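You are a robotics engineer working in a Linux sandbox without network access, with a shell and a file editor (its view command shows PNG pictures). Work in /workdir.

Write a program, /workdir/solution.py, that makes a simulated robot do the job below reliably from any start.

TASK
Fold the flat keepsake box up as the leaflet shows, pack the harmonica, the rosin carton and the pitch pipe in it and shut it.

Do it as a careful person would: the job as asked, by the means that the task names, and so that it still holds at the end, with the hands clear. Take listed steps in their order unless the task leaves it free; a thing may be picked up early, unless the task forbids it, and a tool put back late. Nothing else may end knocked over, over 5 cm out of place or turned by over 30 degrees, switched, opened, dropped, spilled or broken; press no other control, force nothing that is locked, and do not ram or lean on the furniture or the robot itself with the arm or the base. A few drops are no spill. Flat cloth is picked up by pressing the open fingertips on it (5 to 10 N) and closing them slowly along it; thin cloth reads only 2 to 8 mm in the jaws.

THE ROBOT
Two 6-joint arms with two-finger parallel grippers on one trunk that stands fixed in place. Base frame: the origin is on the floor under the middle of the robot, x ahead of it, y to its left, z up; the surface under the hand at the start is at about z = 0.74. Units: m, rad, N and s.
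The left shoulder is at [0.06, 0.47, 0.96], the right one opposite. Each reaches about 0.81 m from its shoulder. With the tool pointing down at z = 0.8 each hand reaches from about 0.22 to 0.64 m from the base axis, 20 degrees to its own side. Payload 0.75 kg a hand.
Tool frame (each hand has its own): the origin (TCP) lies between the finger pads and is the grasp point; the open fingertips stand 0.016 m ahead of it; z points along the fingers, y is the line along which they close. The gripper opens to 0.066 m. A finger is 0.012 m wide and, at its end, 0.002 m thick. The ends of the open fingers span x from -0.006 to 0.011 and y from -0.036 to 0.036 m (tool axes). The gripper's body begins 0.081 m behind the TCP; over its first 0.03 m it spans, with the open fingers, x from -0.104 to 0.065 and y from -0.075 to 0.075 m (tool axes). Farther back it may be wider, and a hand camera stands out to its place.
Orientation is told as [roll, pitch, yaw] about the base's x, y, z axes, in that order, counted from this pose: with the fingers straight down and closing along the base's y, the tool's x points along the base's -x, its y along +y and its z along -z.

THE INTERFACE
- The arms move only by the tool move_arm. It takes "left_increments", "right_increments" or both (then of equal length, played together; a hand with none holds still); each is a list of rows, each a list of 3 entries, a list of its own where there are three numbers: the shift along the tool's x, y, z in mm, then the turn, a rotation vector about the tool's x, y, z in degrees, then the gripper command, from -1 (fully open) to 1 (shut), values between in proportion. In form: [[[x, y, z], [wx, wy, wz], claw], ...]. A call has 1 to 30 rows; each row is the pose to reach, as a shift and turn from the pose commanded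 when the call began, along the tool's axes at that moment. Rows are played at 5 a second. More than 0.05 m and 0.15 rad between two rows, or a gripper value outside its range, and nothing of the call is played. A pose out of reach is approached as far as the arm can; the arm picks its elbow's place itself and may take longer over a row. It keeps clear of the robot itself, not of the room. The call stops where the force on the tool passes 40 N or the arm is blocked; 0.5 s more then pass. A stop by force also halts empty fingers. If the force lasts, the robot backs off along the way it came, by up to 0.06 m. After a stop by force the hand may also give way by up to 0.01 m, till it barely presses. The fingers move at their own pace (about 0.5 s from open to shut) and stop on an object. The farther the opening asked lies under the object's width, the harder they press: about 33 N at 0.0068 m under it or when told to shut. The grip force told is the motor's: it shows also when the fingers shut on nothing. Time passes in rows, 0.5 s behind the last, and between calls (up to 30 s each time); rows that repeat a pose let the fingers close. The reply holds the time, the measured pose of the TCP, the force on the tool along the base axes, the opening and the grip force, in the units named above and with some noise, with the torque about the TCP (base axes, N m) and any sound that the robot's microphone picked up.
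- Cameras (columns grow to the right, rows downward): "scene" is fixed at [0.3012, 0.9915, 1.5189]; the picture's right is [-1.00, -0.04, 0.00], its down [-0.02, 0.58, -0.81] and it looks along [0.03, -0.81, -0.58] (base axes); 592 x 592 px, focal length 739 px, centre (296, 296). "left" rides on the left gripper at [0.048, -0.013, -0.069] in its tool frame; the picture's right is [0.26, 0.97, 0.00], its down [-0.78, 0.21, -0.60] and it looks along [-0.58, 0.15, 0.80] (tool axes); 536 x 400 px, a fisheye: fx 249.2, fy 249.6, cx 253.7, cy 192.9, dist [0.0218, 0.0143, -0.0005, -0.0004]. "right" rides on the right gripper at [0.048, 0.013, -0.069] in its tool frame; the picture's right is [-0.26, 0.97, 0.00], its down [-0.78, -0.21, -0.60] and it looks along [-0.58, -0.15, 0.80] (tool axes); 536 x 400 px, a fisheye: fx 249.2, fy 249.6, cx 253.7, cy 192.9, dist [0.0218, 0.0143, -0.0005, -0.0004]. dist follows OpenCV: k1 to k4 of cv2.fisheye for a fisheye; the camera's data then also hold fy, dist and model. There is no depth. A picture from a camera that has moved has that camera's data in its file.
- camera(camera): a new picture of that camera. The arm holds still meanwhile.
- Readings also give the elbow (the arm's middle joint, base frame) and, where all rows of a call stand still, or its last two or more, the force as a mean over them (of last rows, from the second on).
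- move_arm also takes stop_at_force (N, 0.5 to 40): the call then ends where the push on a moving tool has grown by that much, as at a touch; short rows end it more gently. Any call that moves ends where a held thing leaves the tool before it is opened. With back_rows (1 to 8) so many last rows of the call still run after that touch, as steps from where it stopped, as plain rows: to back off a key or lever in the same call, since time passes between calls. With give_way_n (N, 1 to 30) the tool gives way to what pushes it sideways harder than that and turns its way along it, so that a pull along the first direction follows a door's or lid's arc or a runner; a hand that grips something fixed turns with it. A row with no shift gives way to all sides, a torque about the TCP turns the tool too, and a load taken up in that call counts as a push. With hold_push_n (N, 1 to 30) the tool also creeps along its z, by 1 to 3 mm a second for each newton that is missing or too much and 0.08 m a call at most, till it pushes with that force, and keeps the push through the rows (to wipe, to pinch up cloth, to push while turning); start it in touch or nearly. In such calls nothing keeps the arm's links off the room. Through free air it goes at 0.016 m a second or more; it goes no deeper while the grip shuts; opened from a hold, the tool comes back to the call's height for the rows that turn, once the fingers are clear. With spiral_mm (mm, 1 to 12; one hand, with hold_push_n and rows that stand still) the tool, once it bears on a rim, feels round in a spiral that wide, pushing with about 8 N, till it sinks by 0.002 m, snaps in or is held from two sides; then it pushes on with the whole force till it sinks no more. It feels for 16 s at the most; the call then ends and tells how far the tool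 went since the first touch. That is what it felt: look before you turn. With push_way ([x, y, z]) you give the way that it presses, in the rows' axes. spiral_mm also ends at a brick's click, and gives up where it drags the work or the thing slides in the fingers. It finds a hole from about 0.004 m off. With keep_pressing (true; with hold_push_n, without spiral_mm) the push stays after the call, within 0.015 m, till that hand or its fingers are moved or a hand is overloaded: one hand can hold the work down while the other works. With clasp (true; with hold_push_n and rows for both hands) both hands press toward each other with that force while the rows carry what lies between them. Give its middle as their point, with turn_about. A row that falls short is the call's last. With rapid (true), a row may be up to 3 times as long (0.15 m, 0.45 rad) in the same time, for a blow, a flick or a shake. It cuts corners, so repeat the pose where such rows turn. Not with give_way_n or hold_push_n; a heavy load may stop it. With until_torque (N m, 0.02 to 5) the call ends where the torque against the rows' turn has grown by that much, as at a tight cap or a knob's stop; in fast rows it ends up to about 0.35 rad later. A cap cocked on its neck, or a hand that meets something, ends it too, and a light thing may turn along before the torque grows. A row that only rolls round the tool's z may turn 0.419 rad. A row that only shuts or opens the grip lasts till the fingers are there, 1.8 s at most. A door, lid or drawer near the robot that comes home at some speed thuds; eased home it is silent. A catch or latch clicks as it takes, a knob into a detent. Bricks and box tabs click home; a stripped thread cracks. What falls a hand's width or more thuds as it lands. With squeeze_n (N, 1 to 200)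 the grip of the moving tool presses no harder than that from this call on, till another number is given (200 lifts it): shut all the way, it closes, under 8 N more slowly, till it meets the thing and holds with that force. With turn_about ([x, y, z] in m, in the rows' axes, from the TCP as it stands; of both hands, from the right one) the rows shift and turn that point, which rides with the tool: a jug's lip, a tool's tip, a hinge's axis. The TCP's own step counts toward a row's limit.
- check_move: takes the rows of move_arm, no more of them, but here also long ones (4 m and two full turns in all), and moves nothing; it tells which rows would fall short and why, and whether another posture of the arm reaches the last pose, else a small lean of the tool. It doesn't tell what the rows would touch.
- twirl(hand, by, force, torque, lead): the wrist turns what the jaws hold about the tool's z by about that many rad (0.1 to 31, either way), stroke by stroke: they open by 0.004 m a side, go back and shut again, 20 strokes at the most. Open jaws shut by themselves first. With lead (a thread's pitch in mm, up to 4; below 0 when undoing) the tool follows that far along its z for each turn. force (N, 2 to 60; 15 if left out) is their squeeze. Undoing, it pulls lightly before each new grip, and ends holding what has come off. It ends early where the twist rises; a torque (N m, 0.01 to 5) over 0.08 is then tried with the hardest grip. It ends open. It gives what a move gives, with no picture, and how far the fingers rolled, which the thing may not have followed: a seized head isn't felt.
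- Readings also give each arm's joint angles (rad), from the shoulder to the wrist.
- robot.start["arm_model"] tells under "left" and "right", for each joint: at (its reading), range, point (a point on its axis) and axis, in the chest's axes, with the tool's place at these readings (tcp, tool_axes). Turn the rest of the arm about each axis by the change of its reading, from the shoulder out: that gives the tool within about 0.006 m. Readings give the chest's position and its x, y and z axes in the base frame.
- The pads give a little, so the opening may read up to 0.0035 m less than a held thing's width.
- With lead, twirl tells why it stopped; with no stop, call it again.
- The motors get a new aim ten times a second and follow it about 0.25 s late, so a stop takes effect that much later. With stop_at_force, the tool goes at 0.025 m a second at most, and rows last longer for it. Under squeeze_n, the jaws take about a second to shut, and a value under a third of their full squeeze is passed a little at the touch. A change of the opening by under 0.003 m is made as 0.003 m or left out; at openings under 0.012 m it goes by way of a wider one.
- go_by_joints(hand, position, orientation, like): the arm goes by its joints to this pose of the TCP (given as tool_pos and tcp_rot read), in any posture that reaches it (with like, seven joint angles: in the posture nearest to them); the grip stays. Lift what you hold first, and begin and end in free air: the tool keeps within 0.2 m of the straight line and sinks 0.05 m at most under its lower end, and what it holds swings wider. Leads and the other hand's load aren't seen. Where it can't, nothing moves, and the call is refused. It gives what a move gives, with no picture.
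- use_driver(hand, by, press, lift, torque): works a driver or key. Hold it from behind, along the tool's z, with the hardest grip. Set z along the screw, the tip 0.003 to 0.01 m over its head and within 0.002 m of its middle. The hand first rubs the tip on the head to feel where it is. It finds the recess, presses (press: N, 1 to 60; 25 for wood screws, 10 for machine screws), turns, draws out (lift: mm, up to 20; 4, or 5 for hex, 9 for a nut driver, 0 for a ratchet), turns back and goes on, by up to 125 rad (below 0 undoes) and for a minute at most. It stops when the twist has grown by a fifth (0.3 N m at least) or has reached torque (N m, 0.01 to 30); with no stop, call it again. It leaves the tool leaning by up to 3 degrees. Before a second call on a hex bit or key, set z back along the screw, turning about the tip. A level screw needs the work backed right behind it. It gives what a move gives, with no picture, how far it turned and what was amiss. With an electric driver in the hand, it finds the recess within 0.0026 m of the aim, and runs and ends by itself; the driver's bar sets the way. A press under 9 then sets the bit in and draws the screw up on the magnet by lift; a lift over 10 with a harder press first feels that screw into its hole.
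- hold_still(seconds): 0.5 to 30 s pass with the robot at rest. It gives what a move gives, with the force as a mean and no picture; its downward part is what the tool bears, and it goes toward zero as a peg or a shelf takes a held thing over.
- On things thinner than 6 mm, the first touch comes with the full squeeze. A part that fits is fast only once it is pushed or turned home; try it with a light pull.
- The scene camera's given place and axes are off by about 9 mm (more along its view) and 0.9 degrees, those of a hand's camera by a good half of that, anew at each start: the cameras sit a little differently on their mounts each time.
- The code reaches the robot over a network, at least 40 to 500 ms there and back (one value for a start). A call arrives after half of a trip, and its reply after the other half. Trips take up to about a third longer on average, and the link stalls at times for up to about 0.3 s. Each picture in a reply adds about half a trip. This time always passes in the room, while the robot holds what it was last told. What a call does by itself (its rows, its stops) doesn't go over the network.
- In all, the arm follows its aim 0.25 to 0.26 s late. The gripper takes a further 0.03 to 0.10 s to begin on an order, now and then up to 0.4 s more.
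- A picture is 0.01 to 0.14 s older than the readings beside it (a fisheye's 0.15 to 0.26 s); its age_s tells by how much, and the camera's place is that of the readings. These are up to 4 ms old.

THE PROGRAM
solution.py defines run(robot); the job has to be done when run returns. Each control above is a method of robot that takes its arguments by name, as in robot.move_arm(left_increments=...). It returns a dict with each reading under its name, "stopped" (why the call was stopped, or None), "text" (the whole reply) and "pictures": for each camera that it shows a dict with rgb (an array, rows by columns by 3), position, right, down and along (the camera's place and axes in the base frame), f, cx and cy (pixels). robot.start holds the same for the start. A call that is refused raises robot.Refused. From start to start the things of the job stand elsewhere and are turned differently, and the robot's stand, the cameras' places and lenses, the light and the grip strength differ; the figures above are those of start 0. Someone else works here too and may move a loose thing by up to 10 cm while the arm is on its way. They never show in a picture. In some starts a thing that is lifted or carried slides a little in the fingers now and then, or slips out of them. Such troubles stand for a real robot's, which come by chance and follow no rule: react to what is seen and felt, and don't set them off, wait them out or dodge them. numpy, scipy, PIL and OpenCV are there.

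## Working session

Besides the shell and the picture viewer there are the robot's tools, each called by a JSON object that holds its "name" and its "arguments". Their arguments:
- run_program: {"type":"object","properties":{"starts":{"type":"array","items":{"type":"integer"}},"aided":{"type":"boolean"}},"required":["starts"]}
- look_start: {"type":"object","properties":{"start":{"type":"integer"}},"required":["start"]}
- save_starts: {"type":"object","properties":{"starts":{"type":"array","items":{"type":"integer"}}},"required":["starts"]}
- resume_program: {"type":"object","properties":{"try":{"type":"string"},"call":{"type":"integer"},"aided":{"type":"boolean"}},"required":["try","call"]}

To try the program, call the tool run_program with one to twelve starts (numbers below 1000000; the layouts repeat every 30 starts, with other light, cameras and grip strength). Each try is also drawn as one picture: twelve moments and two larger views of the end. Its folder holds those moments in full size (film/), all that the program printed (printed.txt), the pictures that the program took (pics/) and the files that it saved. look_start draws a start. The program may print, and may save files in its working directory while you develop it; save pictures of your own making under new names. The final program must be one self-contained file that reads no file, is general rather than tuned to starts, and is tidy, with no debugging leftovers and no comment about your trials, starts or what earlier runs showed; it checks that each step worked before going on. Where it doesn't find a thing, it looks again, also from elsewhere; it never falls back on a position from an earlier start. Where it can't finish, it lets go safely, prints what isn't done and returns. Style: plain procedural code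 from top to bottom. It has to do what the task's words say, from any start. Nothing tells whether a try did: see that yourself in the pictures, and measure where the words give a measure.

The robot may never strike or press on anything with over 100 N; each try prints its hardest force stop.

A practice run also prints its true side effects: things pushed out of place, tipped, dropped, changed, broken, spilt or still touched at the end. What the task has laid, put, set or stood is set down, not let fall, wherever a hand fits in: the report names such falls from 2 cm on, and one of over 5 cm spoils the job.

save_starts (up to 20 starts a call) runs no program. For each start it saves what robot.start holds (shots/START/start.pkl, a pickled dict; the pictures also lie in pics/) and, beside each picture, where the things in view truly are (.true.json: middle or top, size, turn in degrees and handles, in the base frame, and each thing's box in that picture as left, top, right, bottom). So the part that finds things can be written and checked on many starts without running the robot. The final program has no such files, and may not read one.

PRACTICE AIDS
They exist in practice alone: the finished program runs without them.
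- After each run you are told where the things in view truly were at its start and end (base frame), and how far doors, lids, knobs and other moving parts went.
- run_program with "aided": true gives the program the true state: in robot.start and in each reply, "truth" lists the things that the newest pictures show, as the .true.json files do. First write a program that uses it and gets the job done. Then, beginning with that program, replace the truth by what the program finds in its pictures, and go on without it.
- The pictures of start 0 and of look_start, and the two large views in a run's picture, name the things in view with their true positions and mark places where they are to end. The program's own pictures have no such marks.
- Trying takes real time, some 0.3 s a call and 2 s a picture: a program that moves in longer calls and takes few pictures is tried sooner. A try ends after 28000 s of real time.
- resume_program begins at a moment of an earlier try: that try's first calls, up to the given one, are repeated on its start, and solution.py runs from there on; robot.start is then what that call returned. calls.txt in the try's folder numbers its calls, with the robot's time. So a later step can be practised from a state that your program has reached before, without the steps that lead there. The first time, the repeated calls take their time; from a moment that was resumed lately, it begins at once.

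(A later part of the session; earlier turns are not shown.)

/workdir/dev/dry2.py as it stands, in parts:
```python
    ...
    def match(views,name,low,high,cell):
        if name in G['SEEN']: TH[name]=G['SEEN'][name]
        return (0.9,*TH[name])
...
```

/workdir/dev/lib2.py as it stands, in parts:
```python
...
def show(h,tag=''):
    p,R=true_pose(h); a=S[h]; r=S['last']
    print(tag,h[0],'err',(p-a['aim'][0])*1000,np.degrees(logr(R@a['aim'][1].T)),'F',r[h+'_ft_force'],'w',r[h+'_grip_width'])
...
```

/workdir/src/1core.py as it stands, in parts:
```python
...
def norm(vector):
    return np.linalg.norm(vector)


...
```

```bash
cd /workdir; ls runs/075_start57 runs/075_start57/film; python3 dev/scan.py 075
```

```text
runs/075_start57:
calls.txt
ck_calibrate.pkl
ck_ears.pkl
ck_far.pkl
ck_flap.pkl
ck_front.pkl
ck_fwing.pkl
ck_near.pkl
ck_nwing.pkl
ck_pack.pkl
ck_room.pkl
ck_stand.pkl
film
film.png
log.pkl
notes.txt
pics
printed.txt
solution.py

runs/075_start57/film:
00_0s.png
01_77s.png
02_133s.png
03_275s.png
04_534s.png
05_739s.png
06_1013s.png
07_1252s.png
08_1712s.png
09_2337s.png
10_2590s.png
11_2937s.png
== runs/075_start30
  jumps: 693 front [ 20 -12   9]; 803 flap [24 38  1]
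   far [90]   near [89, 87]   ears [90, 88, 78, 80, 96, 96]   front [90, 93, 87]   fwing [89, 64, 61]   stand [36, 9, 92, 64, 61]
== runs/075_start32
  jumps: 32 calibrate [20 18 -4]; 76 calibrate [26 13  3]; 208 far [-24  -3  -4]; 380 near [-86 -86 -56]; 417 near [-62 -78 -26]; 454 near [-62 -80 -26]
   far [88]
== runs/075_start35
  jumps: 426 near [-73 -65 -43]; 484 near [-90 -66 -72]; 521 near [-69 -57 -21]
   far [89]   near [88, 91]   ears [88, 91, 78, 79, 95, 96]   front [89, 88, 91]   fwing [89, 68, 65]   stand [27, -3, 88, 68, 64]
== runs/075_start37
  jumps: 73 calibrate [24  2  3]; 914 stand [-351  381  111]; 949 stand [-350  382  111]; 984 stand [-350  383  111]
   far [88]   near [88, 88]   ears [89, 89, 78, 79, 94, 96]   front [90, 80, 99]   fwing [83, 67, 60]
== runs/075_start39
  jumps: 64 calibrate [  8 -30   1]; 530 near [-84 -76 -59]; 551 near [-2 22  0]; 593 near [-3 22  1]; 855 front [41 -5  3]; 870 flap [ -3 -26   0]
   far [88]   near [88, 90]   ears [89, 91, 78, 80, 96, 98]   front [89, 91, 89]   fwing [90, 64, 67]   stand [36, 0, 90, 63, 66]
== runs/075_start41
  jumps: 
   far [88]   near [88, 86]   ears [89, 87, 78, 79, 96, 95]   front [89, 91, 88]   fwing [85, 61, 58]   stand [36, 9, 91, 61, 58]
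== runs/075_start43
  jumps: 76 calibrate [25  4  3]; 1294 stand [-29  32   1]
   far [91]   near [89, 95]   ears [90, 90, 80, 81, 98, 97]   front [89, 90, 89]   fwing [80, 67, 62]   stand [37, 9, 90, 67, 62]
== runs/075_start45
  jumps: 343 near [-98 -75 -69]; 565 ears [ 80 -39  36]; 686 front [  4 -76   2]; 702 front [ 2 25 -1]
   far [88]   near [86, 92]   ears [84, 91, 51, 78, 96, 101]   front [89, 91, 88]   fwing [86, 66, 61]   stand [36, -3, 91, 66, 61]
== runs/075_start51
  jumps: 64 calibrate [ -1 -50   2]; 73 calibrate [22 -3  3]
   far [88]   near [87, 92]   ears [88, 90, 78, 79, 103, 94]   front [89, 90, 90]   fwing [82, 63, 67]   stand [20, 9, 89, 63, 65]
== runs/075_start52
  jumps: 139 far [24  6 -8]; 376 far [-23   3   0]; 821 front [  1 -64   4]; 844 front [  6 -25   1]; 1151 flap [14 30 -1]; 1193 flap [18 29 -1]; 1207 flap [-3 27  0]; 1218 flap [-4 31  0]; 1229 flap [-4 27  1]; 1240 flap [-3 29  0]; 1251 flap [-5 28  0]; 1330 flap [-4 23  0]; 1341 flap [-4 24  0]; 1513 nwing [-4 23  1]
   far [86]   near [86, 88]   ears [86, 88, 78, 79, 98, 97]   front [89, 90, 89]   fwing [88, 61, 59]   stand [20, 9, 90, 60, 59]
== runs/075_start54
  jumps: 29 calibrate [ 7 25 -1]; 233 far [  3   0 -10]
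   far [91]   near [87, 90]   ears [90, 90, 79, 79, 96, 97]   front [89, 89, 90]   fwing [84, 62, 67]   stand [36, 9, 89, 62, 66]
== runs/075_start57
  jumps: 73 calibrate [23  6  2]; 1149 shut [ -9  43 -20]
   far [92]   near [89, 90]   ears [90, 90, 79, 80, 97, 97]   front [89, 88, 91]   fwing [85, 65, 56]   stand [36, 8, 88, 65, 56]
```

```bash
cd /workdir; cat > dev/show.sh <<'EOF'
#!/bin/bash
# show.sh RUN FROM [n] [skip]
awk "/CHECKPOINT $2/{f=1} f" /workdir/runs/$1/notes.txt | grep -vE "^  [^ ]|^    |^Trace|    bent" | sed -E 's/^\[([0-9]+) [^]]*\]/\1/; s/look ([0-9.]+) \[[^]]*\]/L \1/; s/ +/ /g; s/array//g; s/np.float64//g; s/\[ ?0\.([0-9]{3}) +(-?)0\.([0-9]{2,3}) +/[\1 \2\3 /; s/(\.[0-9])[0-9]+/\1/g; s/\[ /[/g; s/ \]/]/g; s/out of reach, approached as far as the arm can/OOR/' | awk '/^ ODD/{n++; if(n>3) next} !/^ ODD/{if(n>3) print "  ... " n " ODD"; n=0} {print}' | cut -c1-${W:-170} | tail -n +${4:-1} | head -${3:-60}
EOF
dev/show.sh 075_start45 near 75
```

```text
489 CHECKPOINT near
500 L 0.7 [4.5 2.9 -0.2] 
 ODD 515 ['stopped in row 21 (right hand): the arm was blocked; the commanded pose is now the measured one'] [[1.8, -1.8, 1.2], [-7.3, 0.9, 0.8]]
517 ear far back ear w 2.0 79.0 [5.0 -10.5 -1.4]
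 ODD 522 ['stopped in row 4 (right hand): the force on the tool passed its limit at 47 N (the readings are from after the stop); the commanded pose is now the measured on
531 ear near back ear w 2.0 79.0 [0.0 1.6 -0.9]
538 crimp near back ear w 6.6 172.0 [0.1 -2.4 -0.6]
548 ear near front ear w 2.0 79.0 [2.5 -1.2 1.5]
557 ear far front ear w 2.0 79.0 [-2.1 -0.3 0.2]
565 L 0.1 [43.5 -43.2 -13.6] 
568 L 0.7 [2.3 0.1 0.7] 
571 L 0.8 [2.8 1.7 0.6] 
574 L 0.8 [4.6 0.6 0.3] 
586 L 0.7 [5.1 1.7 -0.2] 
601 crimp far back ear w 7.7 172.0 [-1.8 -1.8 -0.5]
610 L 0.8 [5.5 0.3 0.0] 
614 L 0.8 [4.2 0.3 -0.3] 
614 CHECKPOINT ears
634 stroke inner wall rest 0 behind 11 lean 47 w 49 reached 0/150 true 48.9 foot -6.6 [1, 4, 49] [378 -263 3.] | -3:w66 f0 a0, -3:w59 f2 a0, -3:w58 f11 a0, -3:w58 f12 a0,
643 L 0.8 [4.6 0.5 -0.2] innerW=19~2.6/21
654 L 0.8 [3.6 1.2 -0.0] 
665 roll [10. 39.] [4, 8, 40] [326 -16 0.] [0.6 0.0 1.4] w 0.0
666 roll [31. 46.] [21, 13, 49] [326 -16 0.] [0.6 0.4 -0.4] w 3.5
667 roll [52. 46.] [44, 12, 47] [326 -16 0.] [3.4 1.2 1.0] w 19.4
668 roll [74. 46.] [65, 12, 47] [326 -16 0.] [5.6 0.9 1.9] w 30.8
669 roll [90. 52.] [84, 11, 44] [326 -16 0.] [5.5 -0.2 5.1] w 41.1
670 roll [90. 76.] [90, 12, 56] [326 -16 0.] [5.1 -2.3 5.6] w 49.9
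671 roll [90. 100.] [94, 11, 63] [326 -16 0.] [6.8 -4.3 12.7] w 50.8
672 roll [90. 124.] [94, 11, 70] [326 -16 0.] [6.4 -6.8 21.2] w 43.8
 ODD 673 ['stopped in row 3 (left hand): the force on the tool passed its limit at 40 N (the readings are from after the stop); the commanded pose is now the measured one
673 roll [90. 148.] [93, 11, 76] [326 -161 0.] [0. 0. 0.] w 45.3
 ODD 674 ['stopped in row 5 (left hand): the force on the tool passed its limit at 40 N (the readings are from after the stop); the commanded pose is now the measured one
674 roll [90. 172.] [91, 12, 80] [327 -164 0.] [0. 0. 0.] w 42.0
 ODD 675 ['stopped in row 4 (left hand): the force on the tool passed its limit at 40 N (the readings are from after the stop); the commanded pose is now the measured one
675 roll [90 180] [89, 10, 96] [326 -162 0.] [0. 0. 0.] w 34.1
677 pinch w 0.0 [73, 2, 50] [332 -194 1.] [-16. 80.8 59.9] [0.5 -4.8 4.1]
690 guesses [(38589, (0.5), [78, 90, 100, 90, 90]), (39541, (0.6), [43, 31, 27, 83, 83]), (39272, (0.2), [18, 4, 52, 80, 80]), (39073, (0.1), [26, 1, 44, 80, 80])]
690 L 0.6 [5.2 -0.9 0.5] frontW=43~1.6/50 top=31~1.9/2 innerW=27~2.3/50 nearS=89~1.7/82
698 guesses [(59525, (0.4), [87, 90, 90, 90, 90]), (60864, (0.6), [43, 31, 91, 83, 83]), (60873, (0.4), [26, 3, 50, 80, 80]), (60299, (0.3), [10, 1, 46, 80, 80])]
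698 L 0.4 [-1.6 -25.2 0.8] frontW=26~2.9/50 innerW=50~3.8/50 nearS=89~1.1/82
706 guesses [(55338, (0.6), [87, 90, 90, 90, 90]), (56076, (0.7), [44, 31, 91, 83, 83]), (56327, (0.7), [50, 3, 48, 80, 80]), (48084, (0.6), [20, 1, 45, 80, 80])]
706 L 0.7 [1.1 0.7 1.1] frontW=50~2.0/50 innerW=48~2.7/50 nearS=89~1.3/82
717 L 0.8 [1.7 2.6 0.8] farS=82~1.3/87 nearS=88~1.8/82
729 roll [59. 70.] [63, 2, 60] [331 -165 0.] [-0.6 -0.3 4.2] w 39.6
730 roll [72. 77.] [70, 5, 75] [331 -165 0.] [-0.1 0.0 -0.4] w 42.9
731 roll [79. 77.] [75, 5, 74] [331 -165 0.] [-0.1 1.3 0.6] w 42.9
732 roll [85. 77.] [81, 6, 78] [331 -165 0.] [-0.3 1.0 -1.9] w 46.2
733 roll [90. 83.] [89, 6, 77] [331 -165 0.] [-0.5 -1.0 1.2] w 49.7
734 roll [90. 107.] [88, 10, 106] [331 -165 0.] [-0.2 3.3 -5.0] w 49.3
735 roll [90. 131.] [90, 13, 120] [331 -165 0.] [-0.9 2.8 -2.1] w 38.3
736 roll [90. 155.] [90, 23, 121] [331 -165 0.] [-1.2 -2.4 2.9] w 26.8
737 roll [90. 179.] [90, 38, 125] [331 -165 0.] [-1.6 -4.2 1.4] w 17.6
 ODD 738 ['stopped in row 1 (left hand): the held thing left the tool; the commanded pose is now the measured one'] [[-4.3, 13.3, 1.2], [2.1, 1.4, 0.6]]
738 roll [90 180] [90, 55, 120] [331 -164 0.] [0. 0. 0.] w 11.9
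740 pinch w 8.1 [90, 58, 121] [334 -166 0.] [-29.8 92.5 23.9] [-6.7 20.7 -2.3]
750 seat 29.5 [11. 11.5 29.8] [70.9 93.3 58.9] [90, 60, 120] [339 -166 3.]
751 slid [6.3 5.3 28.] [68.7 92.2 56.3] [-9.1 24.1 11.9] [-28.1 91.5 18.3] w 8.6 [90, 71, 109] [341 -167 4.]
 ODD 752 ['heard: click, click'] [[3.9, -22.0, -18.6], [5.1, 5.9, 29.1]]
753 up [4.3 4.2 28.7] [71.6 91. 56.8] [-7.6 25.9 -2.5] [-26.4 87.9 23.6] w 8.8 [90, 80, 100] [344 -17 6.]
761 seat 34.2 [-9.3 -5.3 30.7] [66.7 87.5 58.7] [90, 80, 100] [347 -172 4.]
762 slid [-6.3 -0.1 28.2] [63. 88.7 55.3] [7.9 -19.3 11.2] [-23.1 89.3 18.1] w 8.8 [90, 83, 98] [345 -17 3.]
766 open [-9. -4.5 32.6] [63.2 87.6 54.4] [90, 92, 89] [346 -17 3.]
780 guesses [(53669, (0.8), [87, 90, 90, 90, 90]), (53195, (0.7), [65, 30, 82, 83, 83]), (50765, (0.4), [20, 3, 26, 80, 80]), (50582, (0.2), [10, 1, 34, 80, 80])]
780 L 0.8 [5.2 -0.2 0.5] farS=85~1.3/90 frontW=87~2.3/89 innerW=90~8.0/88
780 CHECKPOINT front
791 L 0.8 [4.7 2.8 0.3] 
812 stroke flap rest 0 behind 18 lean 50 w 40 reached 0/160 true 53.1 foot -6.6 | -3:w66 f0 a1, -3:w63 f11 a1, -3:w63 f11 a1, 3:w63 f11 a9, 9:w62 f12 a18, 15:w61 f12 a27,
820 L 0.8 [5.6 0.3 0.1] flap=26~1.8/26
839 stroke flap rest 26 behind 21 lean 50 w 12 reached 0/160 true 135.4 foot -22.5 | 0:w65 f0 a21, 0:w63 f8 a21, 0:w63 f9 a21, 6:w62 f9 a31, 12:w60 f9 a41, 18:w57 f9 a51,
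847 L 0.8 [4.1 0.7 0.3] flap=69~1.0/70
868 stroke flap rest 69 behind 39 lean 50 w 15 reached 165/160 true 160.2 foot -43.4 | 
876 L 0.8 [4.8 0.2 0.3] flap=86~1.4/86
876 CHECKPOINT flap
887 L 0.8 [4.6 3.1 -0.2] 
909 stroke near wing rest 0 behind 18 lean 50 w 47 reached 0/110 true 67.9 foot -13.1 | -3:w66 f0 a1, -3:w58 f0 a1, -3:w57 f12 a1, -3:w57 f12 a1, 3:w57 f12 a9, 9:w56 f11 
```

```bash
cd /workdir; cat > dev/odd.py <<'EOF'
import sys,glob,re
for d in sorted(glob.glob('runs/%s_*'%sys.argv[1])):
    out=[];cur=[];t0=0
    for l in open(d+'/notes.txt'):
        m=re.match(r'\[(\d+) (\d+)s .*CHECKPOINT (\w+)',l)
        if m:
            t=int(m.group(2)); out.append('%s%d%s'%(m.group(3)[:5],t-t0,'{'+' '.join(cur[:7])+('+%d'%(len(cur)-7) if len(cur)>7 else '')+'}' if cur else '')); cur=[];t0=t; continue
        m=re.match(r'\s+ODD (\d+) (.*)',l)
        if m:
            s=m.group(2); k='F' if 'force on the tool' in s else 'B' if 'blocked' in s else 'R' if 'out of reach' in s else '' if 'held thing' in s or ('click' in s and 'thud' not in s) else 'T' if 'thud' in s else '?'
            if k: cur.append(k+('l' if 'left hand' in s else '')+m.group(1))
        if 'SLIP' in l: cur.append('s')
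        if l.startswith('RuntimeError'): cur.append('ERR')
    print(d[9:],' '.join(out),('END{'+' '.join(cur[:7])+'}') if cur else '')
EOF
python3 dev/odd.py 075
```

```text
start30 calib119 room31 far403{s s F297} near226{s F463} ears205 front377{s Fl644 Fl646 Fl678 Fl679 Fl680 Fl681+1} flap289{s s} nwing688{s s s s s R1058 R1059+91} fwing227{s s F1517} stand173 pack194 shut124 
start32 calib143 room70 far392{s s} END{F343 F376 ?378 ?385 ?386 ?388 ?399}
start35 calib117 room29 far336{s s F293} near444{s F422 ?424 B425 F480 ?489 ?490+12} ears201 front162 flap151{F757} nwing136{F842 s} fwing198{F944 s} stand318 pack173 shut121 
start37 calib115 room30 far213{s} near214{F322} ears196 front178 flap149{F610} nwing90 fwing275{s s s F812} END{Rl909 T911 ERR ERR ERR}
start39 calib120 room31 far580{s s s s s F257 F284+2} near326{F463 F526 ?528} ears206 front267 flap222{F900} nwing234{s s F1067} fwing195{s F1188} stand367 pack194 shut126 
start41 calib123 room40 far319{s} near226{s} ears207 front186 flap162 nwing97 fwing154{s F802} stand177 pack238 shut127 
start43 calib156 room111 far364{s s F245} near340{s F357 F422} ears231 front223{Fl622} flap264{s s} nwing610{s s s s s s s+5} fwing329{s s s F1177 s} stand206 pack235 shut148 
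start45 calib118 room74 far281{s} near375{F311 F339 ?341 ?348 ?349 ?351 ?362+4} ears282{B515 F522} front313{Fl673 Fl674 Fl675} flap154 nwing113 fwing197{s F1026 s F1027} stand323 pack179 shut126 
start51 calib114 room76 far226{s} near269{s F374} ears213 front239 flap219 nwing137{s} fwing425{ERR s s s} stand191 pack256 shut123 
start52 calib114 room58 far441{s s F372} near262{s F499} ears203 front684{ERR Fl807 ERR F966} flap775{s s s s s s} nwing231{s} fwing362{ERR s s} stand329{Fl1852} pack230 shut122 
start54 calib117 room215{ERR} far303{F226 s} near273{F401 F430 F490} ears201 front169 flap152{F739} nwing142{s} fwing156{s} stand174 pack178 shut125 
start57 calib127 room64 far287{s s} near340{F304 F395 F424} ears204 front195 flap163{F689} nwing100{s} fwing166{s s} stand176 pack313 END{R1153 R1154 R1155 R1156 R1157 R1158 R1159}
```

```bash
cd /workdir; W=330 dev/show.sh 075_start43 flap 24; echo; W=330 dev/show.sh 075_start30 flap 26
```

```text
782 CHECKPOINT flap
797 stroke near wing rest 0 behind 18 lean 10 w 52 reached 0/110 SLIP true 0.1 foot -13.4 | -2:w66 f0 a0, -2:w58 f1 a0, -2:w58 f12 a1, -2:w58 f11 a1, 4:w58 f12 a8, 10:w52 f0 a0
805 L 0.8 [-3.7 -3.5 0.1] nearWg=0~2.0/0
823 stroke near wing rest 0 behind 17 lean 15 w 45 reached 0/110 SLIP true 0.1 foot -11.3 | -3:w66 f0 a0, -3:w58 f0 a0, -3:w55 f12 a1, -3:w55 f12 a1, 3:w55 f12 a7, 9:w54 f12 a15, 15:w45 f0 a0
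831 L 0.8 [-3.6 -3.5 -0.1] nearWg=0~2.0/0
845 stroke near wing rest 0 behind 17 lean 4 w 48 reached 0/110 SLIP true 0.7 foot -11.3 | -2:w66 f0 a0, -2:w58 f0 a0, -2:w54 f10 a0, -2:w54 f13 a1, 4:w48 f0 a1
853 L 0.8 [-3.1 -4.3 -0.3] nearWg=1~2.0/1
868 stroke near wing rest 1 behind 17 lean 10 w 48 reached 0/110 SLIP true 0.1 foot -13.1 | -2:w66 f1 a1, -2:w58 f0 a1, -2:w57 f12 a1, -2:w57 f12 a1, 4:w56 f11 a8, 10:w48 f0 a0
876 L 0.8 [-3.7 -4.0 -0.5] nearWg=1~2.0/0
890 stroke near wing rest 1 behind 17 lean 10 w 47 reached 0/110 SLIP true 0.1 foot -11.3 | -2:w66 f0 a0, -2:w58 f0 a0, -2:w54 f10 a1, -2:w54 f12 a1, 4:w54 f12 a8, 10:w47 f0 a0
898 L 0.8 [-3.9 -3.0 -0.4] nearWg=0~2.0/0
912 stroke near wing rest 0 behind 17 lean 9 w 45 reached 0/110 SLIP true 0.1 foot -11.8 | -3:w66 f0 a0, -3:w58 f0 a0, -3:w54 f10 a1, -3:w54 f12 a1, 3:w54 f12 a8, 9:w45 f0 a0
920 L 0.9 [-4.3 -3.5 -0.3] nearWg=0~2.0/0
938 stroke near wing rest 0 behind 17 lean 15 w 45 reached 0/110 SLIP true 0.5 foot -10.4 | -3:w66 f0 a0, -3:w58 f0 a0, -3:w53 f5 a0, -3:w53 f12 a1, 3:w52 f12 a7, 9:w52 f12 a14, 15:w45 f0 a0
946 L 0.8 [-3.8 -3.5 -0.2] nearWg=1~2.1/1
 ODD 959 ['stopped in row 2 (right hand): the force on the tool passed its limit at 44 N (the readings are from after the stop); the commanded pose is now the measured one'] [[0.0, -0.1, -1.1], [-0.2, 0.1, 2.3]]
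959 stroke near wing rest 1 behind 17 lean -2 w 58 reached 0/110 OVER true 1.0 foot -13.7 | -2:w66 f0 a1, -2:w58 f0 a1, -2:w58 f0 a1
 ODD 960 ["right hand OOR: row 3 (row 3: the arm would meet the robot's body; short by 0.0 m and 0.0 rad)", 'stopped in row 3 (right hand): the force on the tool passed its limit at 50 N (the readings are from after the stop); the commanded pose is now the measured one'] [[-1.1, 0.2, 1.1], [-2.7, -0.4, 5.4]]
 ODD 961 ['stopped in row 3 (right hand): the force on the tool passed its limit at 41 N (the readings are from after the stop); the commanded pose is now the measured one'] [[-0.5, 0.1, 0.2], [-0.9, 1.0, 7.2]]
967 L 0.9 [-3.2 -4.0 -0.1] nearWg=1~2.1/1
988 stroke near wing rest 1 behind 17 lean 46 w 34 reached 0/110 SLIP true 22.1 foot -6.1 | -2:w66 f1 a1, -2:w58 f0 a1, -2:w56 f12 a2, -2:w56 f12 a2, 4:w55 f11 a9, 10:w55 f12 a17, 16:w54 f12 a25, 22:w53 f12 a32, 28:w50 f10 a39, 34:w48 f11 a45, 40:w44 f11 a50, 46:w34 f0 a22
996 L 0.8 [-3.4 -3.4 -0.6] nearWg=22~2.1/22
 ODD 1006 ['stopped in row 2 (right hand): the force on the tool passed its limit at 40 N (the readings are from after the stop); the commanded pose is now the measured one'] [[-0.6, 0.6, 0.4], [-3.3, -1.8, 7.4]]
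1006 stroke near wing rest 22 behind 19 lean 0 w 59 reached 0/110 OVER true 21.9 foot -15.0 | 0:w66 f0 a22, 0:w59 f0 a22

938 CHECKPOINT flap
952 stroke near wing rest 0 behind 18 lean 9 w 49 reached 0/110 SLIP true 0.1 foot -12.8 | -3:w65 f0 a0, -3:w57 f0 a0, -3:w56 f14 a1, -3:w56 f13 a0, 3:w55 f12 a8, 9:w49 f0 a0
960 L 0.9 [-1.4 -6.6 -0.3] nearWg=1~2.1/0
974 stroke near wing rest 1 behind 17 lean 9 w 47 reached 0/110 SLIP true 0.1 foot -11.8 | -3:w66 f0 a0, -3:w59 f0 a0, -3:w56 f11 a0, -3:w56 f12 a0, 3:w56 f14 a8, 9:w47 f0 a0
982 L 0.9 [-1.5 -6.8 -0.4] nearWg=-0~2.0/0
997 stroke near wing rest 0 behind 18 lean 9 w 48 reached 0/110 SLIP true 0.1 foot -12.2 | -3:w66 f0 a0, -3:w58 f1 a0, -3:w56 f13 a1, -3:w56 f13 a1, 3:w56 f13 a8, 9:w48 f0 a0
1005 L 0.9 [-2.3 -6.2 -0.9] nearWg=0~2.0/0
1020 stroke near wing rest 0 behind 17 lean 9 w 51 reached 0/110 SLIP true 0.0 foot -13.6 | -3:w66 f0 a0, -3:w59 f2 a0, -3:w58 f11 a1, -3:w58 f11 a1, 3:w57 f13 a8, 9:w51 f0 a0
1028 L 0.9 [-1.3 -6.4 -0.3] nearWg=-0~2.0/0
1042 stroke near wing rest 0 behind 18 lean 3 w 45 reached 0/110 SLIP true 0.5 foot -7.9 | -3:w66 f0 a0, -3:w58 f0 a0, -3:w52 f4 a0, -3:w52 f11 a1, 3:w45 f0 a0
1050 L 0.9 [-2.4 -6.0 -0.4] nearWg=-0~2.1/0
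 ODD 1058 ["right hand OOR: row 1 (row 1: the arm would meet the robot's body; short by 0.0 m and 0.0 rad)"] [[0.4, 0.4, -0.2], [-0.9, -3.0, 15.9]]
 ODD 1059 ["right hand OOR: row 1 (row 1: the arm would meet the robot's body; short by 0.0 m and 0.0 rad)"] [[0.5, -0.4, -0.1], [-0.8, -3.1, 16.7]]
 ODD 1060 ["right hand OOR: row 1 (row 1: the arm would meet the robot's body; short by 0.0 m and 0.0 rad)"] [[0.5, 0.0, -0.2], [-0.3, -1.8, 17.5]]
  ... 28 ODD
1087 stroke near wing rest 0 behind 18 lean 8 w 48 reached 0/110 SLIP true 0.1 foot -9.7 | -4:w66 f0 a0, -4:w59 f3 a0, -4:w57 f13 a0, -4:w57 f14 a0, 2:w55 f13 a7, 8:w48 f2 a0
 ODD 1088 ['stopped in row 2 (right hand): the force on the tool passed its limit at 49 N (the readings are from after the stop); the commanded pose is now the measured one'] [[0.0, 0.2, 0.5], [-1.4, -1.5, 3.1]]
1095 L 0.9 [-1.1 -5.6 -0.7] nearWg=-1~2.0/0
 ODD 1099 ["right hand OOR: row 1 (row 1: the arm would meet the robot's body; short by 0.0 m and 0.0 rad)"] [[0.2, -0.8, -0.1], [-3.2, -2.0, 4.5]]
 ODD 1100 ["right hand OOR: row 1 (row 1: the arm would meet the robot's body; short by 0.0 m and 0.0 rad)"] [[0.5, 0.1, -0.5], [-3.4, -2.8, 5.4]]
 ODD 1101 ["right hand OOR: row 1 (row 1: the arm would meet the robot's body; short by 0.0 m and 0.0 rad)"] [[-0.4, -0.2, -0.2], [-4.0, -3.0, 4.8]]
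  ... 8 ODD
1132 stroke near wing rest 0 behind 18 lean 50 w 30 reached 0/110 true 0.3 foot -15.5 | 2:w66 f0 a0, 2:w57 f0 a0, 2:w47 f0 a0, 2:w38 f0 a0, 2:w28 f0 a0, 2:w22 f0 a0, 8:w22 f0 a0, 14:w21 f0 a0, 20:w20 f0 a0, 26:w19 f0 a0, 32:w22 f0 a0, 38:w24 f0 a0, 44:w26 f0 a0, 50:w30 f0 a0, 50:w30 f0 a0
1140 L 0.9 [-1.9 -6.6 -0.9] nearWg=-1~2.0/0
 ODD 1144 ["right hand OOR: row 3 (row 3: the arm would meet the robot's body; short by 0.0 m and 0.0 rad)"] [[0.3, 0.6, 0.1], [-3.3, -1.1, 4.2]]
 ODD 1145 ["right hand OOR: row 1 (row 1: the arm would meet the robot's body; short by 0.0 m and 0.0 rad)"] [[0.5, -0.1, -0.6], [-2.6, -1.4, 3.8]]
```

```bash
cd /workdir; for d in runs/075_*; do grep -h "stroke" $d/notes.txt | grep -E "rest (0|1|2|-0|-1) " | sed -E 's/^\[[0-9]+ [^]]*\] stroke //; s/behind [0-9]+ //; s/reached [0-9\/]+ //; s/rest -?[0-9] //; s/\[[^|]*\]//' | python3 -c "
import sys,re
o=[]
for l in sys.stdin:
    name=''.join(w[0] for w in l.split(' lean')[0].split()); tr=re.findall(r'(-?\d+):w(\d+) f(\d+) a(-?\d+)',l); tr=[tuple(map(int,t)) for t in tr]
    if not tr: continue
    l0=tr[0][0]; c=[t for t in tr if t[0]==l0][-1]; mx=max(t[3] for t in tr)
    o.append('%s(%d w%d f%d>%d%s)'%(name,l0,c[1],c[2],mx,'*' if 'SLIP' in l else 'O' if 'OVER' in l else ''))
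print('$d'[14:],' '.join(o))"; done
```

```text
30 fs(-4 w58 f14>13*) fs(-3 w59 f14>19*) ns(-3 w57 f14>42*) iw(-2 w61 f14>30*) f(-3 w26 f4>0*) f(-2 w65 f14>34*) nw(-3 w56 f13>8*) nw(-3 w56 f12>8*) nw(-3 w56 f13>8*) nw(-3 w58 f11>8*) nw(-3 w52 f11>1*) nw(-4 w57 f14>7*) nw(2 w22 f0>0) nw(2 w56 f0>0O) nw(3 w22 f0>0) nw(3 w57 f0>0O) nw(3 w56 f0>0O) nw(3 w21 f0>0) nw(-3 w58 f14>51*) fw(-2 w58 f14>8*) fw(-3 w59 f14>16*) fw(-2 w59 f14>47)
32 fs(-3 w58 f12>13*) fs(-2 w60 f12>14*) fs(-3 w58 f11>51) ns(-3 w57 f13>31O)
35 fs(-2 w58 f11>13*) fs(-2 w60 f12>14*) fs(-2 w62 f12>52) ns(-3 w57 f11>26*) iw(-3 w59 f11>46) f(-3 w62 f12>61O) nw(-3 w58 f10>55*) fw(-2 w59 f11>48O)
37 fs(-4 w57 f13>19*) ns(-6 w55 f13>56) iw(-3 w58 f12>48) f(-3 w64 f12>53) nw(-4 w56 f10>65) fw(-2 w64 f12>10*) fw(-3 w58 f12>8*) fw(-4 w58 f12>23*)
39 fs(-3 w60 f13>13*) fs(-3 w57 f11>13*) fs(-3 w59 f12>14*) fs(-4 w59 f12>14*) fs(-4 w59 f12>19*) ns(-3 w58 f12>37O) iw(-3 w59 f12>49) f(-2 w65 f12>48O) nw(-3 w55 f12>9*) nw(-3 w57 f11>16*) fw(-4 w60 f13>25*)
41 fs(-3 w60 f12>14*) fs(-3 w61 f12>50) ns(-3 w57 f12>26*) iw(-3 w57 f12>48) f(-3 w63 f12>58) nw(-3 w59 f12>63) fw(-1 w62 f12>26*)
43 fs(-3 w59 f12>14*) fs(-3 w60 f12>19*) ns(-3 w57 f11>26*) iw(-3 w59 f12>47) f(-2 w64 f12>45*) nw(-2 w58 f11>8*) nw(-3 w55 f12>15*) nw(-2 w54 f13>1*) nw(-2 w57 f12>8*) nw(-2 w54 f12>8*) nw(-3 w54 f12>8*) nw(-3 w53 f12>14*) nw(-2 w58 f0>1O) nw(-2 w56 f12>50*) fw(-2 w60 f12>9*) fw(-2 w58 f11>9*) fw(-2 w60 f12>17*) fw(-3 w58 f11>48O)
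45 fs(-2 w60 f11>40*) ns(-3 w59 f12>48O) iw(-3 w58 f12>49) f(-3 w63 f11>56) nw(-3 w57 f12>68) fw(-1 w62 f12>17*) fw(-2 w59 f12>47)
51 fs(-3 w62 f13>27*) ns(-3 w57 f14>26*) iw(-3 w57 f12>46) f(-3 w64 f13>58) nw(-3 w58 f13>54*) fw(-2 w59 f12>8*) fw(-3 w59 f11>16*) fw(-2 w59 f10>17*) fw(-3 w57 f13>53)
52 fs(-4 w57 f12>13*) fs(-3 w59 f12>19*) ns(-3 w58 f13>34*) iw(-3 w59 f12>46) f(-2 w64 f13>38*) nw(-5 w55 f10>27*) fw(-2 w62 f13>8*) fw(-2 w63 f12>18*) fw(-2 w60 f13>48)
54 fs(-2 w59 f13>39*) ns(-6 w57 f12>46O) iw(-4 w56 f13>47) f(-3 w62 f13>59O) nw(-6 w59 f12>51*) fw(-2 w60 f14>40*)
57 fs(-3 w60 f12>14*) fs(-3 w60 f12>20*) ns(-3 w58 f12>46O) iw(-3 w58 f13>48) f(-3 w63 f13>58O) nw(-4 w60 f13>52*) fw(-3 w60 f13>46*)
```

```bash
cd /workdir; W=260 dev/show.sh 075_start37 fwing 14; awk '$1+0>=868 && $1+0<=912' runs/075_start37/calls.txt | cut -c1-170 | head -60
```

```text
876 CHECKPOINT fwing
887 L 0.8 [-0.3 -0.9 -0.4] 
903 wing w 0.0
 ODD 909 ["left hand OOR: row 19 (row 19: the arm would meet the robot's body; short by 0.0 m and 0.0 rad)"] [[-1.3, 0.4, -5.3], [6.6, 1.6, 1.4]]
 ODD 911 ['heard: thud'] [[7.8, -5.5, -0.2], [4.6, 0.9, 0.8]]
917 guesses [(-23210, (0.0), [0, 0, 58, 58]), (-23210, (0.0), [0, 0, 58, 58]), (-15248, (0.0), [65, 23, 58, 58])]
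917 L 0.0 [202.1 -240.3 -125.4] backW=65~6.7/-2 lid=23~8.3/-1 flap=82~5.0/83 farWg=58~3.9/67 nearWg=58~4.0/59
923 guesses [(-16733, (0.0), [0, 0, 58, 58]), (-16733, (0.0), [0, 0, 58, 58]), (-11851, (0.0), [69, 33, 58, 58])]
923 L 0.0 [200.6 -240.9 -138.4] backW=69~10.0/-2 lid=33~10.0/-1 flap=82~5.0/83 farWg=58~4.0/67 nearWg=58~4.0/59
930 guesses [(-19243, (0.0), [0, 0, 58, 58]), (-19243, (0.0), [0, 0, 58, 58]), (-12389, (0.0), [69, 42, 58, 58])]
930 L 0.0 [193.9 -244.1 -151.6] backW=69~10.0/-2 lid=42~10.0/-1 flap=82~5.0/83 farWg=58~4.0/67 nearWg=58~4.0/59
937 guesses [(-16748, (0.0), [0, 0, 58, 58]), (-16748, (0.0), [0, 0, 58, 58]), (-16645, (0.0), [12, 0, 58, 58])]
937 L 0.0 [197.4 -238.9 -152.0] backW=12~10.0/-2 lid=0~10.0/-1 flap=82~5.0/83 farWg=58~4.0/67 nearWg=58~4.0/59
RuntimeError: the box was lost from sight
868 1445.0 s move_arm
869 1448.0 s move_arm
870 1449.8 s move_arm
871 1454.6 s move_arm
872 1455.5 s move_arm
873 1455.6 s camera
874 1459.0 s move_arm
875 1460.0 s move_arm
876 1460.0 s camera
877 1464.5 s move_arm
878 1465.9 s move_arm
879 1466.8 s move_arm
880 1468.4 s move_arm
881 1470.7 s move_arm
882 1471.8 s move_arm
883 1472.9 s move_arm
884 1474.7 s move_arm
885 1478.3 s move_arm
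886 1479.2 s move_arm
887 1479.3 s camera
888 1480.8 s move_arm
889 1484.4 s move_arm
890 1488.8 s move_arm
891 1489.8 s move_arm
892 1490.7 s move_arm
893 1491.9 s move_arm
894 1493.3 s move_arm
895 1494.2 s move_arm
896 1495.2 s move_arm
897 1496.2 s move_arm
898 1497.1 s move_arm
899 1498.1 s move_arm
900 1503.5 s move_arm
901 1505.0 s move_arm
902 1506.0 s move_arm
903 1507.4 s move_arm
904 1513.2 s move_arm
905 1514.5 s move_arm
906 1515.7 s move_arm
907 1517.3 s move_arm
908 1520.7 s move_arm
909 1525.1 s move_arm
910 1525.9 s move_arm
911 1532.0 s move_arm
912 1535.2 s move_arm
```

```bash
cd /workdir; cat > dev/moved.py <<'EOF'
import sys,glob,pickle,numpy as np
def load(d):
    out=[]
    with open(d+'/log.pkl','rb') as f:
        while True:
            try: e=pickle.load(f); e.pop('picture'); out.append(e)
            except EOFError: return out
for d in sorted(glob.glob('runs/%s_*'%sys.argv[1])):
    L=load(d); last={}; o=[]
    for e in L:
        for k in ('harmonica','rosin carton','pitch pipe'):
            t=e['truth'].get(k)
            if not t: continue
            c=np.array(t['centre'][:2])
            if k in last and 0.006<np.linalg.norm(c-last[k]): o.append('%d %s %s %s'%(e['n'],e['tag'],k[:4],np.round((c-last[k])*1000).astype(int)))
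            last[k]=c
    print(d[9:],'; '.join(o))
EOF
python3 dev/moved.py 075; grep -h -i -E "someone|moved|slid|slip" runs/075_start*/printed.txt | head; cat runs/075_start37/printed.txt | head -30
```

```text
start30 1652 pack harm [   3 -256]; 1680 pack rosi [-163 -211]; 1707 pack pitc [  71 -143]; 1747 shut harm [ -3 -10]; 1747 shut rosi [-9 -5]; 1747 shut pitc [-10  -3]
start32 114 room rosi [171 182]
start35 1200 pack harm [ -86 -216]; 1228 pack rosi [  -3 -383]; 1253 pack pitc [  55 -148]; 1292 shut harm [ 2 -7]
start37 
start39 1434 pack harm [ -93 -298]; 1462 pack rosi [ -98 -241]; 1488 pack pitc [  36 -250]; 1528 shut harm [-7 -2]; 1528 shut rosi [-8  0]; 1528 shut pitc [-7  2]
start41 929 pack harm [-111   75]; 957 pack harm [-126 -186]; 985 pack rosi [ -50 -248]; 1012 pack pitc [-168 -317]; 1052 shut harm [  4 -12]; 1052 shut rosi [-1 -7]
start43 101 room rosi [-6 57]; 126 room rosi [ 12 117]; 1340 pack harm [   5 -235]; 1368 pack rosi [-125 -375]; 1394 pack pitc [  46 -225]; 1439 shut harm [-3 -7]; 1439 shut rosi [-7 -4]; 1460 shut rosi [ 2 -6]
start45 116 room rosi [-3 78]; 1224 pack harm [-196 -140]; 1251 pack rosi [  52 -280]; 1277 pack pitc [-144 -168]; 1317 shut harm [-9 -6]; 1317 shut rosi [-14  -1]; 1317 shut pitc [-10  -1]
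start51 117 room rosi [-48 216]; 1198 pack harm [36 73]; 1229 pack harm [-163 -177]; 1257 pack rosi [   1 -385]; 1284 pack pitc [  34 -194]; 1324 shut harm [-9 -3]; 1324 shut rosi [-9 -4]; 1324 shut pitc [-9 -3]
start52 114 room rosi [124  99]; 1994 pack harm [-118   66]; 2022 pack harm [-107 -211]; 2049 pack rosi [-103 -276]; 2077 pack pitc [  -9 -293]; 2118 shut harm [ -1 -15]; 2118 shut rosi [-7 -7]; 2118 shut pitc [-36 -11]
start54 106 room harm [ 71 -39]; 106 room pitc [-6 12]; 140 room harm [-96  91]; 175 room harm [-187  170]; 192 room rosi [170 296]; 1074 pack harm [  97 -280]; 1101 pack rosi [-130 -380]; 1127 pack pitc [ -77 -190]
start57 114 room harm [103 233]; 999 pack harm [  -3 -313]; 1012 pack rosi [90  9]; 1054 pack rosi [-104   64]; 1082 pack rosi [-148 -281]; 1109 pack pitc [  -5 -187]; 1149 shut harm [-13  33]; 1149 shut rosi [-30  50]; 1149 shut pitc [-9 56]
Trouble in creasing the far wing: the box could not be moved into place.
Trouble in locking the front wall: the box could not be moved into place.
Trouble in locking the front wall: the box could not be moved into place.
Trouble in creasing the far wing: the box could not be moved into place.
Trouble in raising the back wall and lid: the box was lost from sight.
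Trouble in raising the back wall and lid: the box was lost from sight.
Trouble in raising the back wall and lid: the box was lost from sight.
GAVE UP stand
```

```bash
cd /workdir; for s in 30 35 39 41 43 45 51 52 54 57; do echo "== $s"; W=150 dev/show.sh 075_start$s fwing 30 | awk '/CHECKPOINT stand/{print; exit} {print}' | grep -vE "guesses" | sed -E 's/flap=[^ ]* ?//; s/farWg.*//; s/far wing.*near wing=[0-9]+//' | tr '\n' ';' | cut -c1-900; echo; done
```

```text
== 30
1555 CHECKPOINT fwing;1566 L 0.8 [0.2 -1.8 -0.5] ;1581 wing w 7.6;1595 L 0.8 [-0.1 -2.3 -0.1] backW=14~2.4/19 lid=6~3.3/-2 ;1606 L 0.7 [-0.4 -2.8 -0.5] backW=14~2.0/19 lid=6~2.0/-2;1620 push 51.5 back wall=19 lid=2  [367 -034 17.];1621 push 86.2 back wall=19 lid=7  [367 -034 17.];1622 push 121.0 back wall=19 lid=29  [367 -034 17.];1631 L 0.6 [-1.0 -1.9 -0.6] backW=33~3.1/36 lid=13~4.2/9 ;1631 CHECKPOINT stand;

== 35
1037 CHECKPOINT fwing;1048 L 0.7 [2.0 3.7 -0.2] ;1062 wing w 5.2;1075 L 0.7 [0.6 2.5 0.2] backW=10~2.7/20 lid=-2~3.6/-14 ;1090 wing w 4.1;1103 L 0.7 [0.8 2.6 0.4] ;1114 L 0.7 [1.9 4.5 -0.1] backW=15~1.2/24 lid=-2~1.6/-14 ;1128 wing w 4.1;1142 L 0.7 [-0.0 3.5 -0.1] ;1153 L 0.7 [0.0 3.2 -0.2] backW=17~1.2/27 ;1168 push 49.6 back wall=27 lid=-2  [366 -044 17.];1169 push 85.3 back wall=27 lid=12  [366 -044 17.];1170 push 121.0 back wall=27 lid=29  [366 -044 17.];1179 L 0.6 [-1.0 4.5 -0.8] backW=28~3.0/27 lid=7~4.4/-3 ;1179 CHECKPOINT stand;

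== 39
1250 CHECKPOINT fwing;1261 L 0.8 [6.1 0.1 -0.4] ;1275 wing w 5.9;1289 L 0.7 [4.5 -1.1 0.4] backW=9~2.8/19 ;1304 wing w 3.5;1317 L 0.7 [5.3 0.0 -0.1] backW=16~2.7/23 lid=-2~3.6/-12 ;1328 L 0.8 [6.2 0.9 -0.4] backW=16~0.7/23;1342 wing w 4.2;1355 L 0.7 [5.1 -0.7 0.2] backW=19~2.7/26 ;1366 L 0.8 [2.7 0.1 -0.8] backW=19~2.0/26 nearWg=62~2.0/66;1377 L 0.8 [2.9 -0.2 -0.7] backW=19~2.0/26 nearWg=62~2.0/66;1388 L 0.8 [4.4 0.3 -0.7] backW=19~2.0/26 nearWg=62~2.0/66;1402 push 50.5 back wall=53 lid=-2  [361 -045 18.];1403 push 85.7 back wall=81 lid=8  [361 -045 18.];1404 push 121.0 back wall=91 lid=30  [361 -045 18.];1413 L 0.6 [3.0 0.7 -0.5] backW=31~3.0/36 ;1413 CHECKPOINT stand;

== 41
838 CHECKPOINT fwing;849 L 0.8 [-3.7 0.4 -0.4] ;864 wing w 7.6;878 L 0.7 [-5.3 0.4 0.6] ;889 L 0.8 [-7.8 -0.1 -0.7] backW=14~2.0/18 lid=4~2.0/-2 ;904 push 50.0 back wall=18 lid=2  [0.3 -0.0 17.];905 push 85.5 back wall=18 lid=8  [0.3 -0.0 17.];906 push 121.0 back wall=18 lid=29  [0.3 -0.0 17.];915 L 0.5 [-5.4 1.8 -0.4] backW=29~3.3/36 lid=15~5.1/9 ;915 CHECKPOINT stand;

== 43
1242 CHECKPOINT fwing;1253 L 0.7 [-2.6 -0.1 -0.2] ;1267 wing w 6.5;1280 L 0.6 [-2.8 -0.4 -0.7] backW=16~2.6/20 ;1291 L 0.3 [29.2 -31.7 -1.0] lid=4~2.0/-2 ;1294 L 0.5 [-4.2 -0.2 0.1] lid=4~1.8/-2 ;1308 push 51.9 back wall=19 lid=2  [369 -035 17.];1309 push 86.4 back wall=19 lid=7  [369 -035 17.];1310 push 121.0 back wall=19 lid=29  [369 -035 17.];1319 L 0.6 [-3.9 0.1 -0.9] backW=35~3.3/37 ;1319 CHECKPOINT stand;

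== 45
1061 CHECKPOINT fwing;1072 L 0.8 [5.9 2.5 0.0] ;1087 wing w 4.2;1100 L 0.7 [5.7 2.8 0.1] backW=11~2.7/20 lid=-8~3.4/-20 ;1111 L 0.8 [5.3 1.9 -0.7] backW=11~1.2/20 lid=-8~1.6/-20 ;1125 wing w 3.5;1138 L 0.7 [5.1 2.0 0.4] backW=15~2.7/24 lid=-3~3.7/-14 ;1153 wing w 2.2;1167 L 0.7 [5.6 2.6 0.1] ;1178 L 0.7 [4.9 1.9 -0.0] backW=21~2.0/28 lid=-3~2.0/-11 ;1192 push 50.5 back wall=28 lid=-2  [0.3 -0.0 17.];1193 push 85.7 back wall=28 lid=10  [0.3 -0.0 17.];1194 push 121.0 back wall=28 lid=29  [0.3 -0.0 17.];1203 L 0.6 [4.5 2. -0.1] backW=25~2.9/36 lid=11~4.2/-3 ;1203 CHECKPOINT stand;

== 51
1096 CHECKPOINT fwing;1107 L 0.8 [5.3 -2.1 -0.6] nearWg=62~1.6/67;1121 wing w 8.3;1134 L 0.7 [4.1 -3.1 -0.2] ;1145 L 0.8 [4.4 -2.8 -0.3] backW=16~2.0/20 lid=4~2.0/-2 nearWg=61~2.0/65;1156 L 0.7 [4.8 -3.1 -0.0] backW=16~2.0/20 lid=4~2.0/-2 nearWg=61~2.0/65;1170 push 51.1 back wall=20 lid=2  [363 -041 17.];1171 push 86.0 back wall=20 lid=7  [363 -041 17.];1172 push 121.0 back wall=20 lid=29  [363 -041 17.];1181 L 0.6 [5.5 -2.2 -0.3] backW=35~3.4/20 ;1181 CHECKPOINT stand;

== 52
1824 CHECKPOINT fwing;1835 L 0.8 [6.1 -0.8 -1.0] ;1850 wing w 8.2; ODD 1852 ['stopped in row 1 (left hand): the force on the tool passed its limit at 40 N (the readings are from after the stop); the commanded pose is;1863 L 0.7 [5.4 -1.7 -0.5] ;1874 L 0.8 [6.4 -1.4 -0.8] lid=3~1.6/-2;1885 L 0.8 [6.2 -1.9 -0.3] lid=3~1.6/-2;1899 wing w 4.6;1912 L 0.7 [6.1 -2.2 -0.5] ;1923 L 0.7 [3.1 -4.0 -0.2] lid=4~2.0/-1;1934 L 0.7 [2.0 -4.0 -1.2] lid=4~2.0/-1;1945 L 0.7 [2.2 -3.7 -0.4] lid=4~2.0/-1;1956 L 0.7 [2.0 -3.5 -0.3] lid=4~2.0/-1;1970 push 52.2 back wall=20 lid=2  [363 -044 17.];1971 push 86.6 back wall=20 lid=7  [363 -044 17.];1972 push 121.0 back wall=20 lid=29  [363 -044 17.];1981 L 0.6 [5.7 -0.7 -0.1] backW=34~3.3/20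 lid=10~4.4/9 ;1981 CHECKPOINT stand;

== 54
979 CHECKPOINT fwing;990 L 0.8 [3.5 4.3 -0.0] nearWg=63~1.6/67;1004 wing w 11.2;1018 L 0.7 [4.2 4.0 0.5] backW=13~2.6/18 ;1029 L 0.8 [2.2 4.4 0.5] backW=13~2.0/18 lid=6~2.0/-2 nearWg=62~2.0/66;1043 push 50.5 back wall=18 lid=2  [362 -043 16.];1044 push 85.7 back wall=18 lid=8  [362 -043 16.];1045 push 121.0 back wall=18 lid=29  [362 -043 16.];1054 L 0.6 [4.2 5.8 0.0] backW=12~3.6/36 lid=16~5.4/9 ;1054 CHECKPOINT stand;

== 57
904 CHECKPOINT fwing;915 L 0.8 [-2.4 1.7 0.5] ;929 wing w 7.8;942 L 0.7 [-4.5 2.0 0.5] ;953 L 0.7 [-4.0 2.5 0.3] backW=14~2.0/18 lid=4~2.0/-2;967 push 49.9 back wall=18 lid=2  [369 -037 16.];968 push 85.4 back wall=18 lid=7  [369 -037 16.];969 push 121.0 back wall=18 lid=28  [369 -037 16.];978 L 0.6 [-3.8 3.7 0.2] backW=33~3.0/36 lid=12~4.2/8 ;978 CHECKPOINT stand;
```

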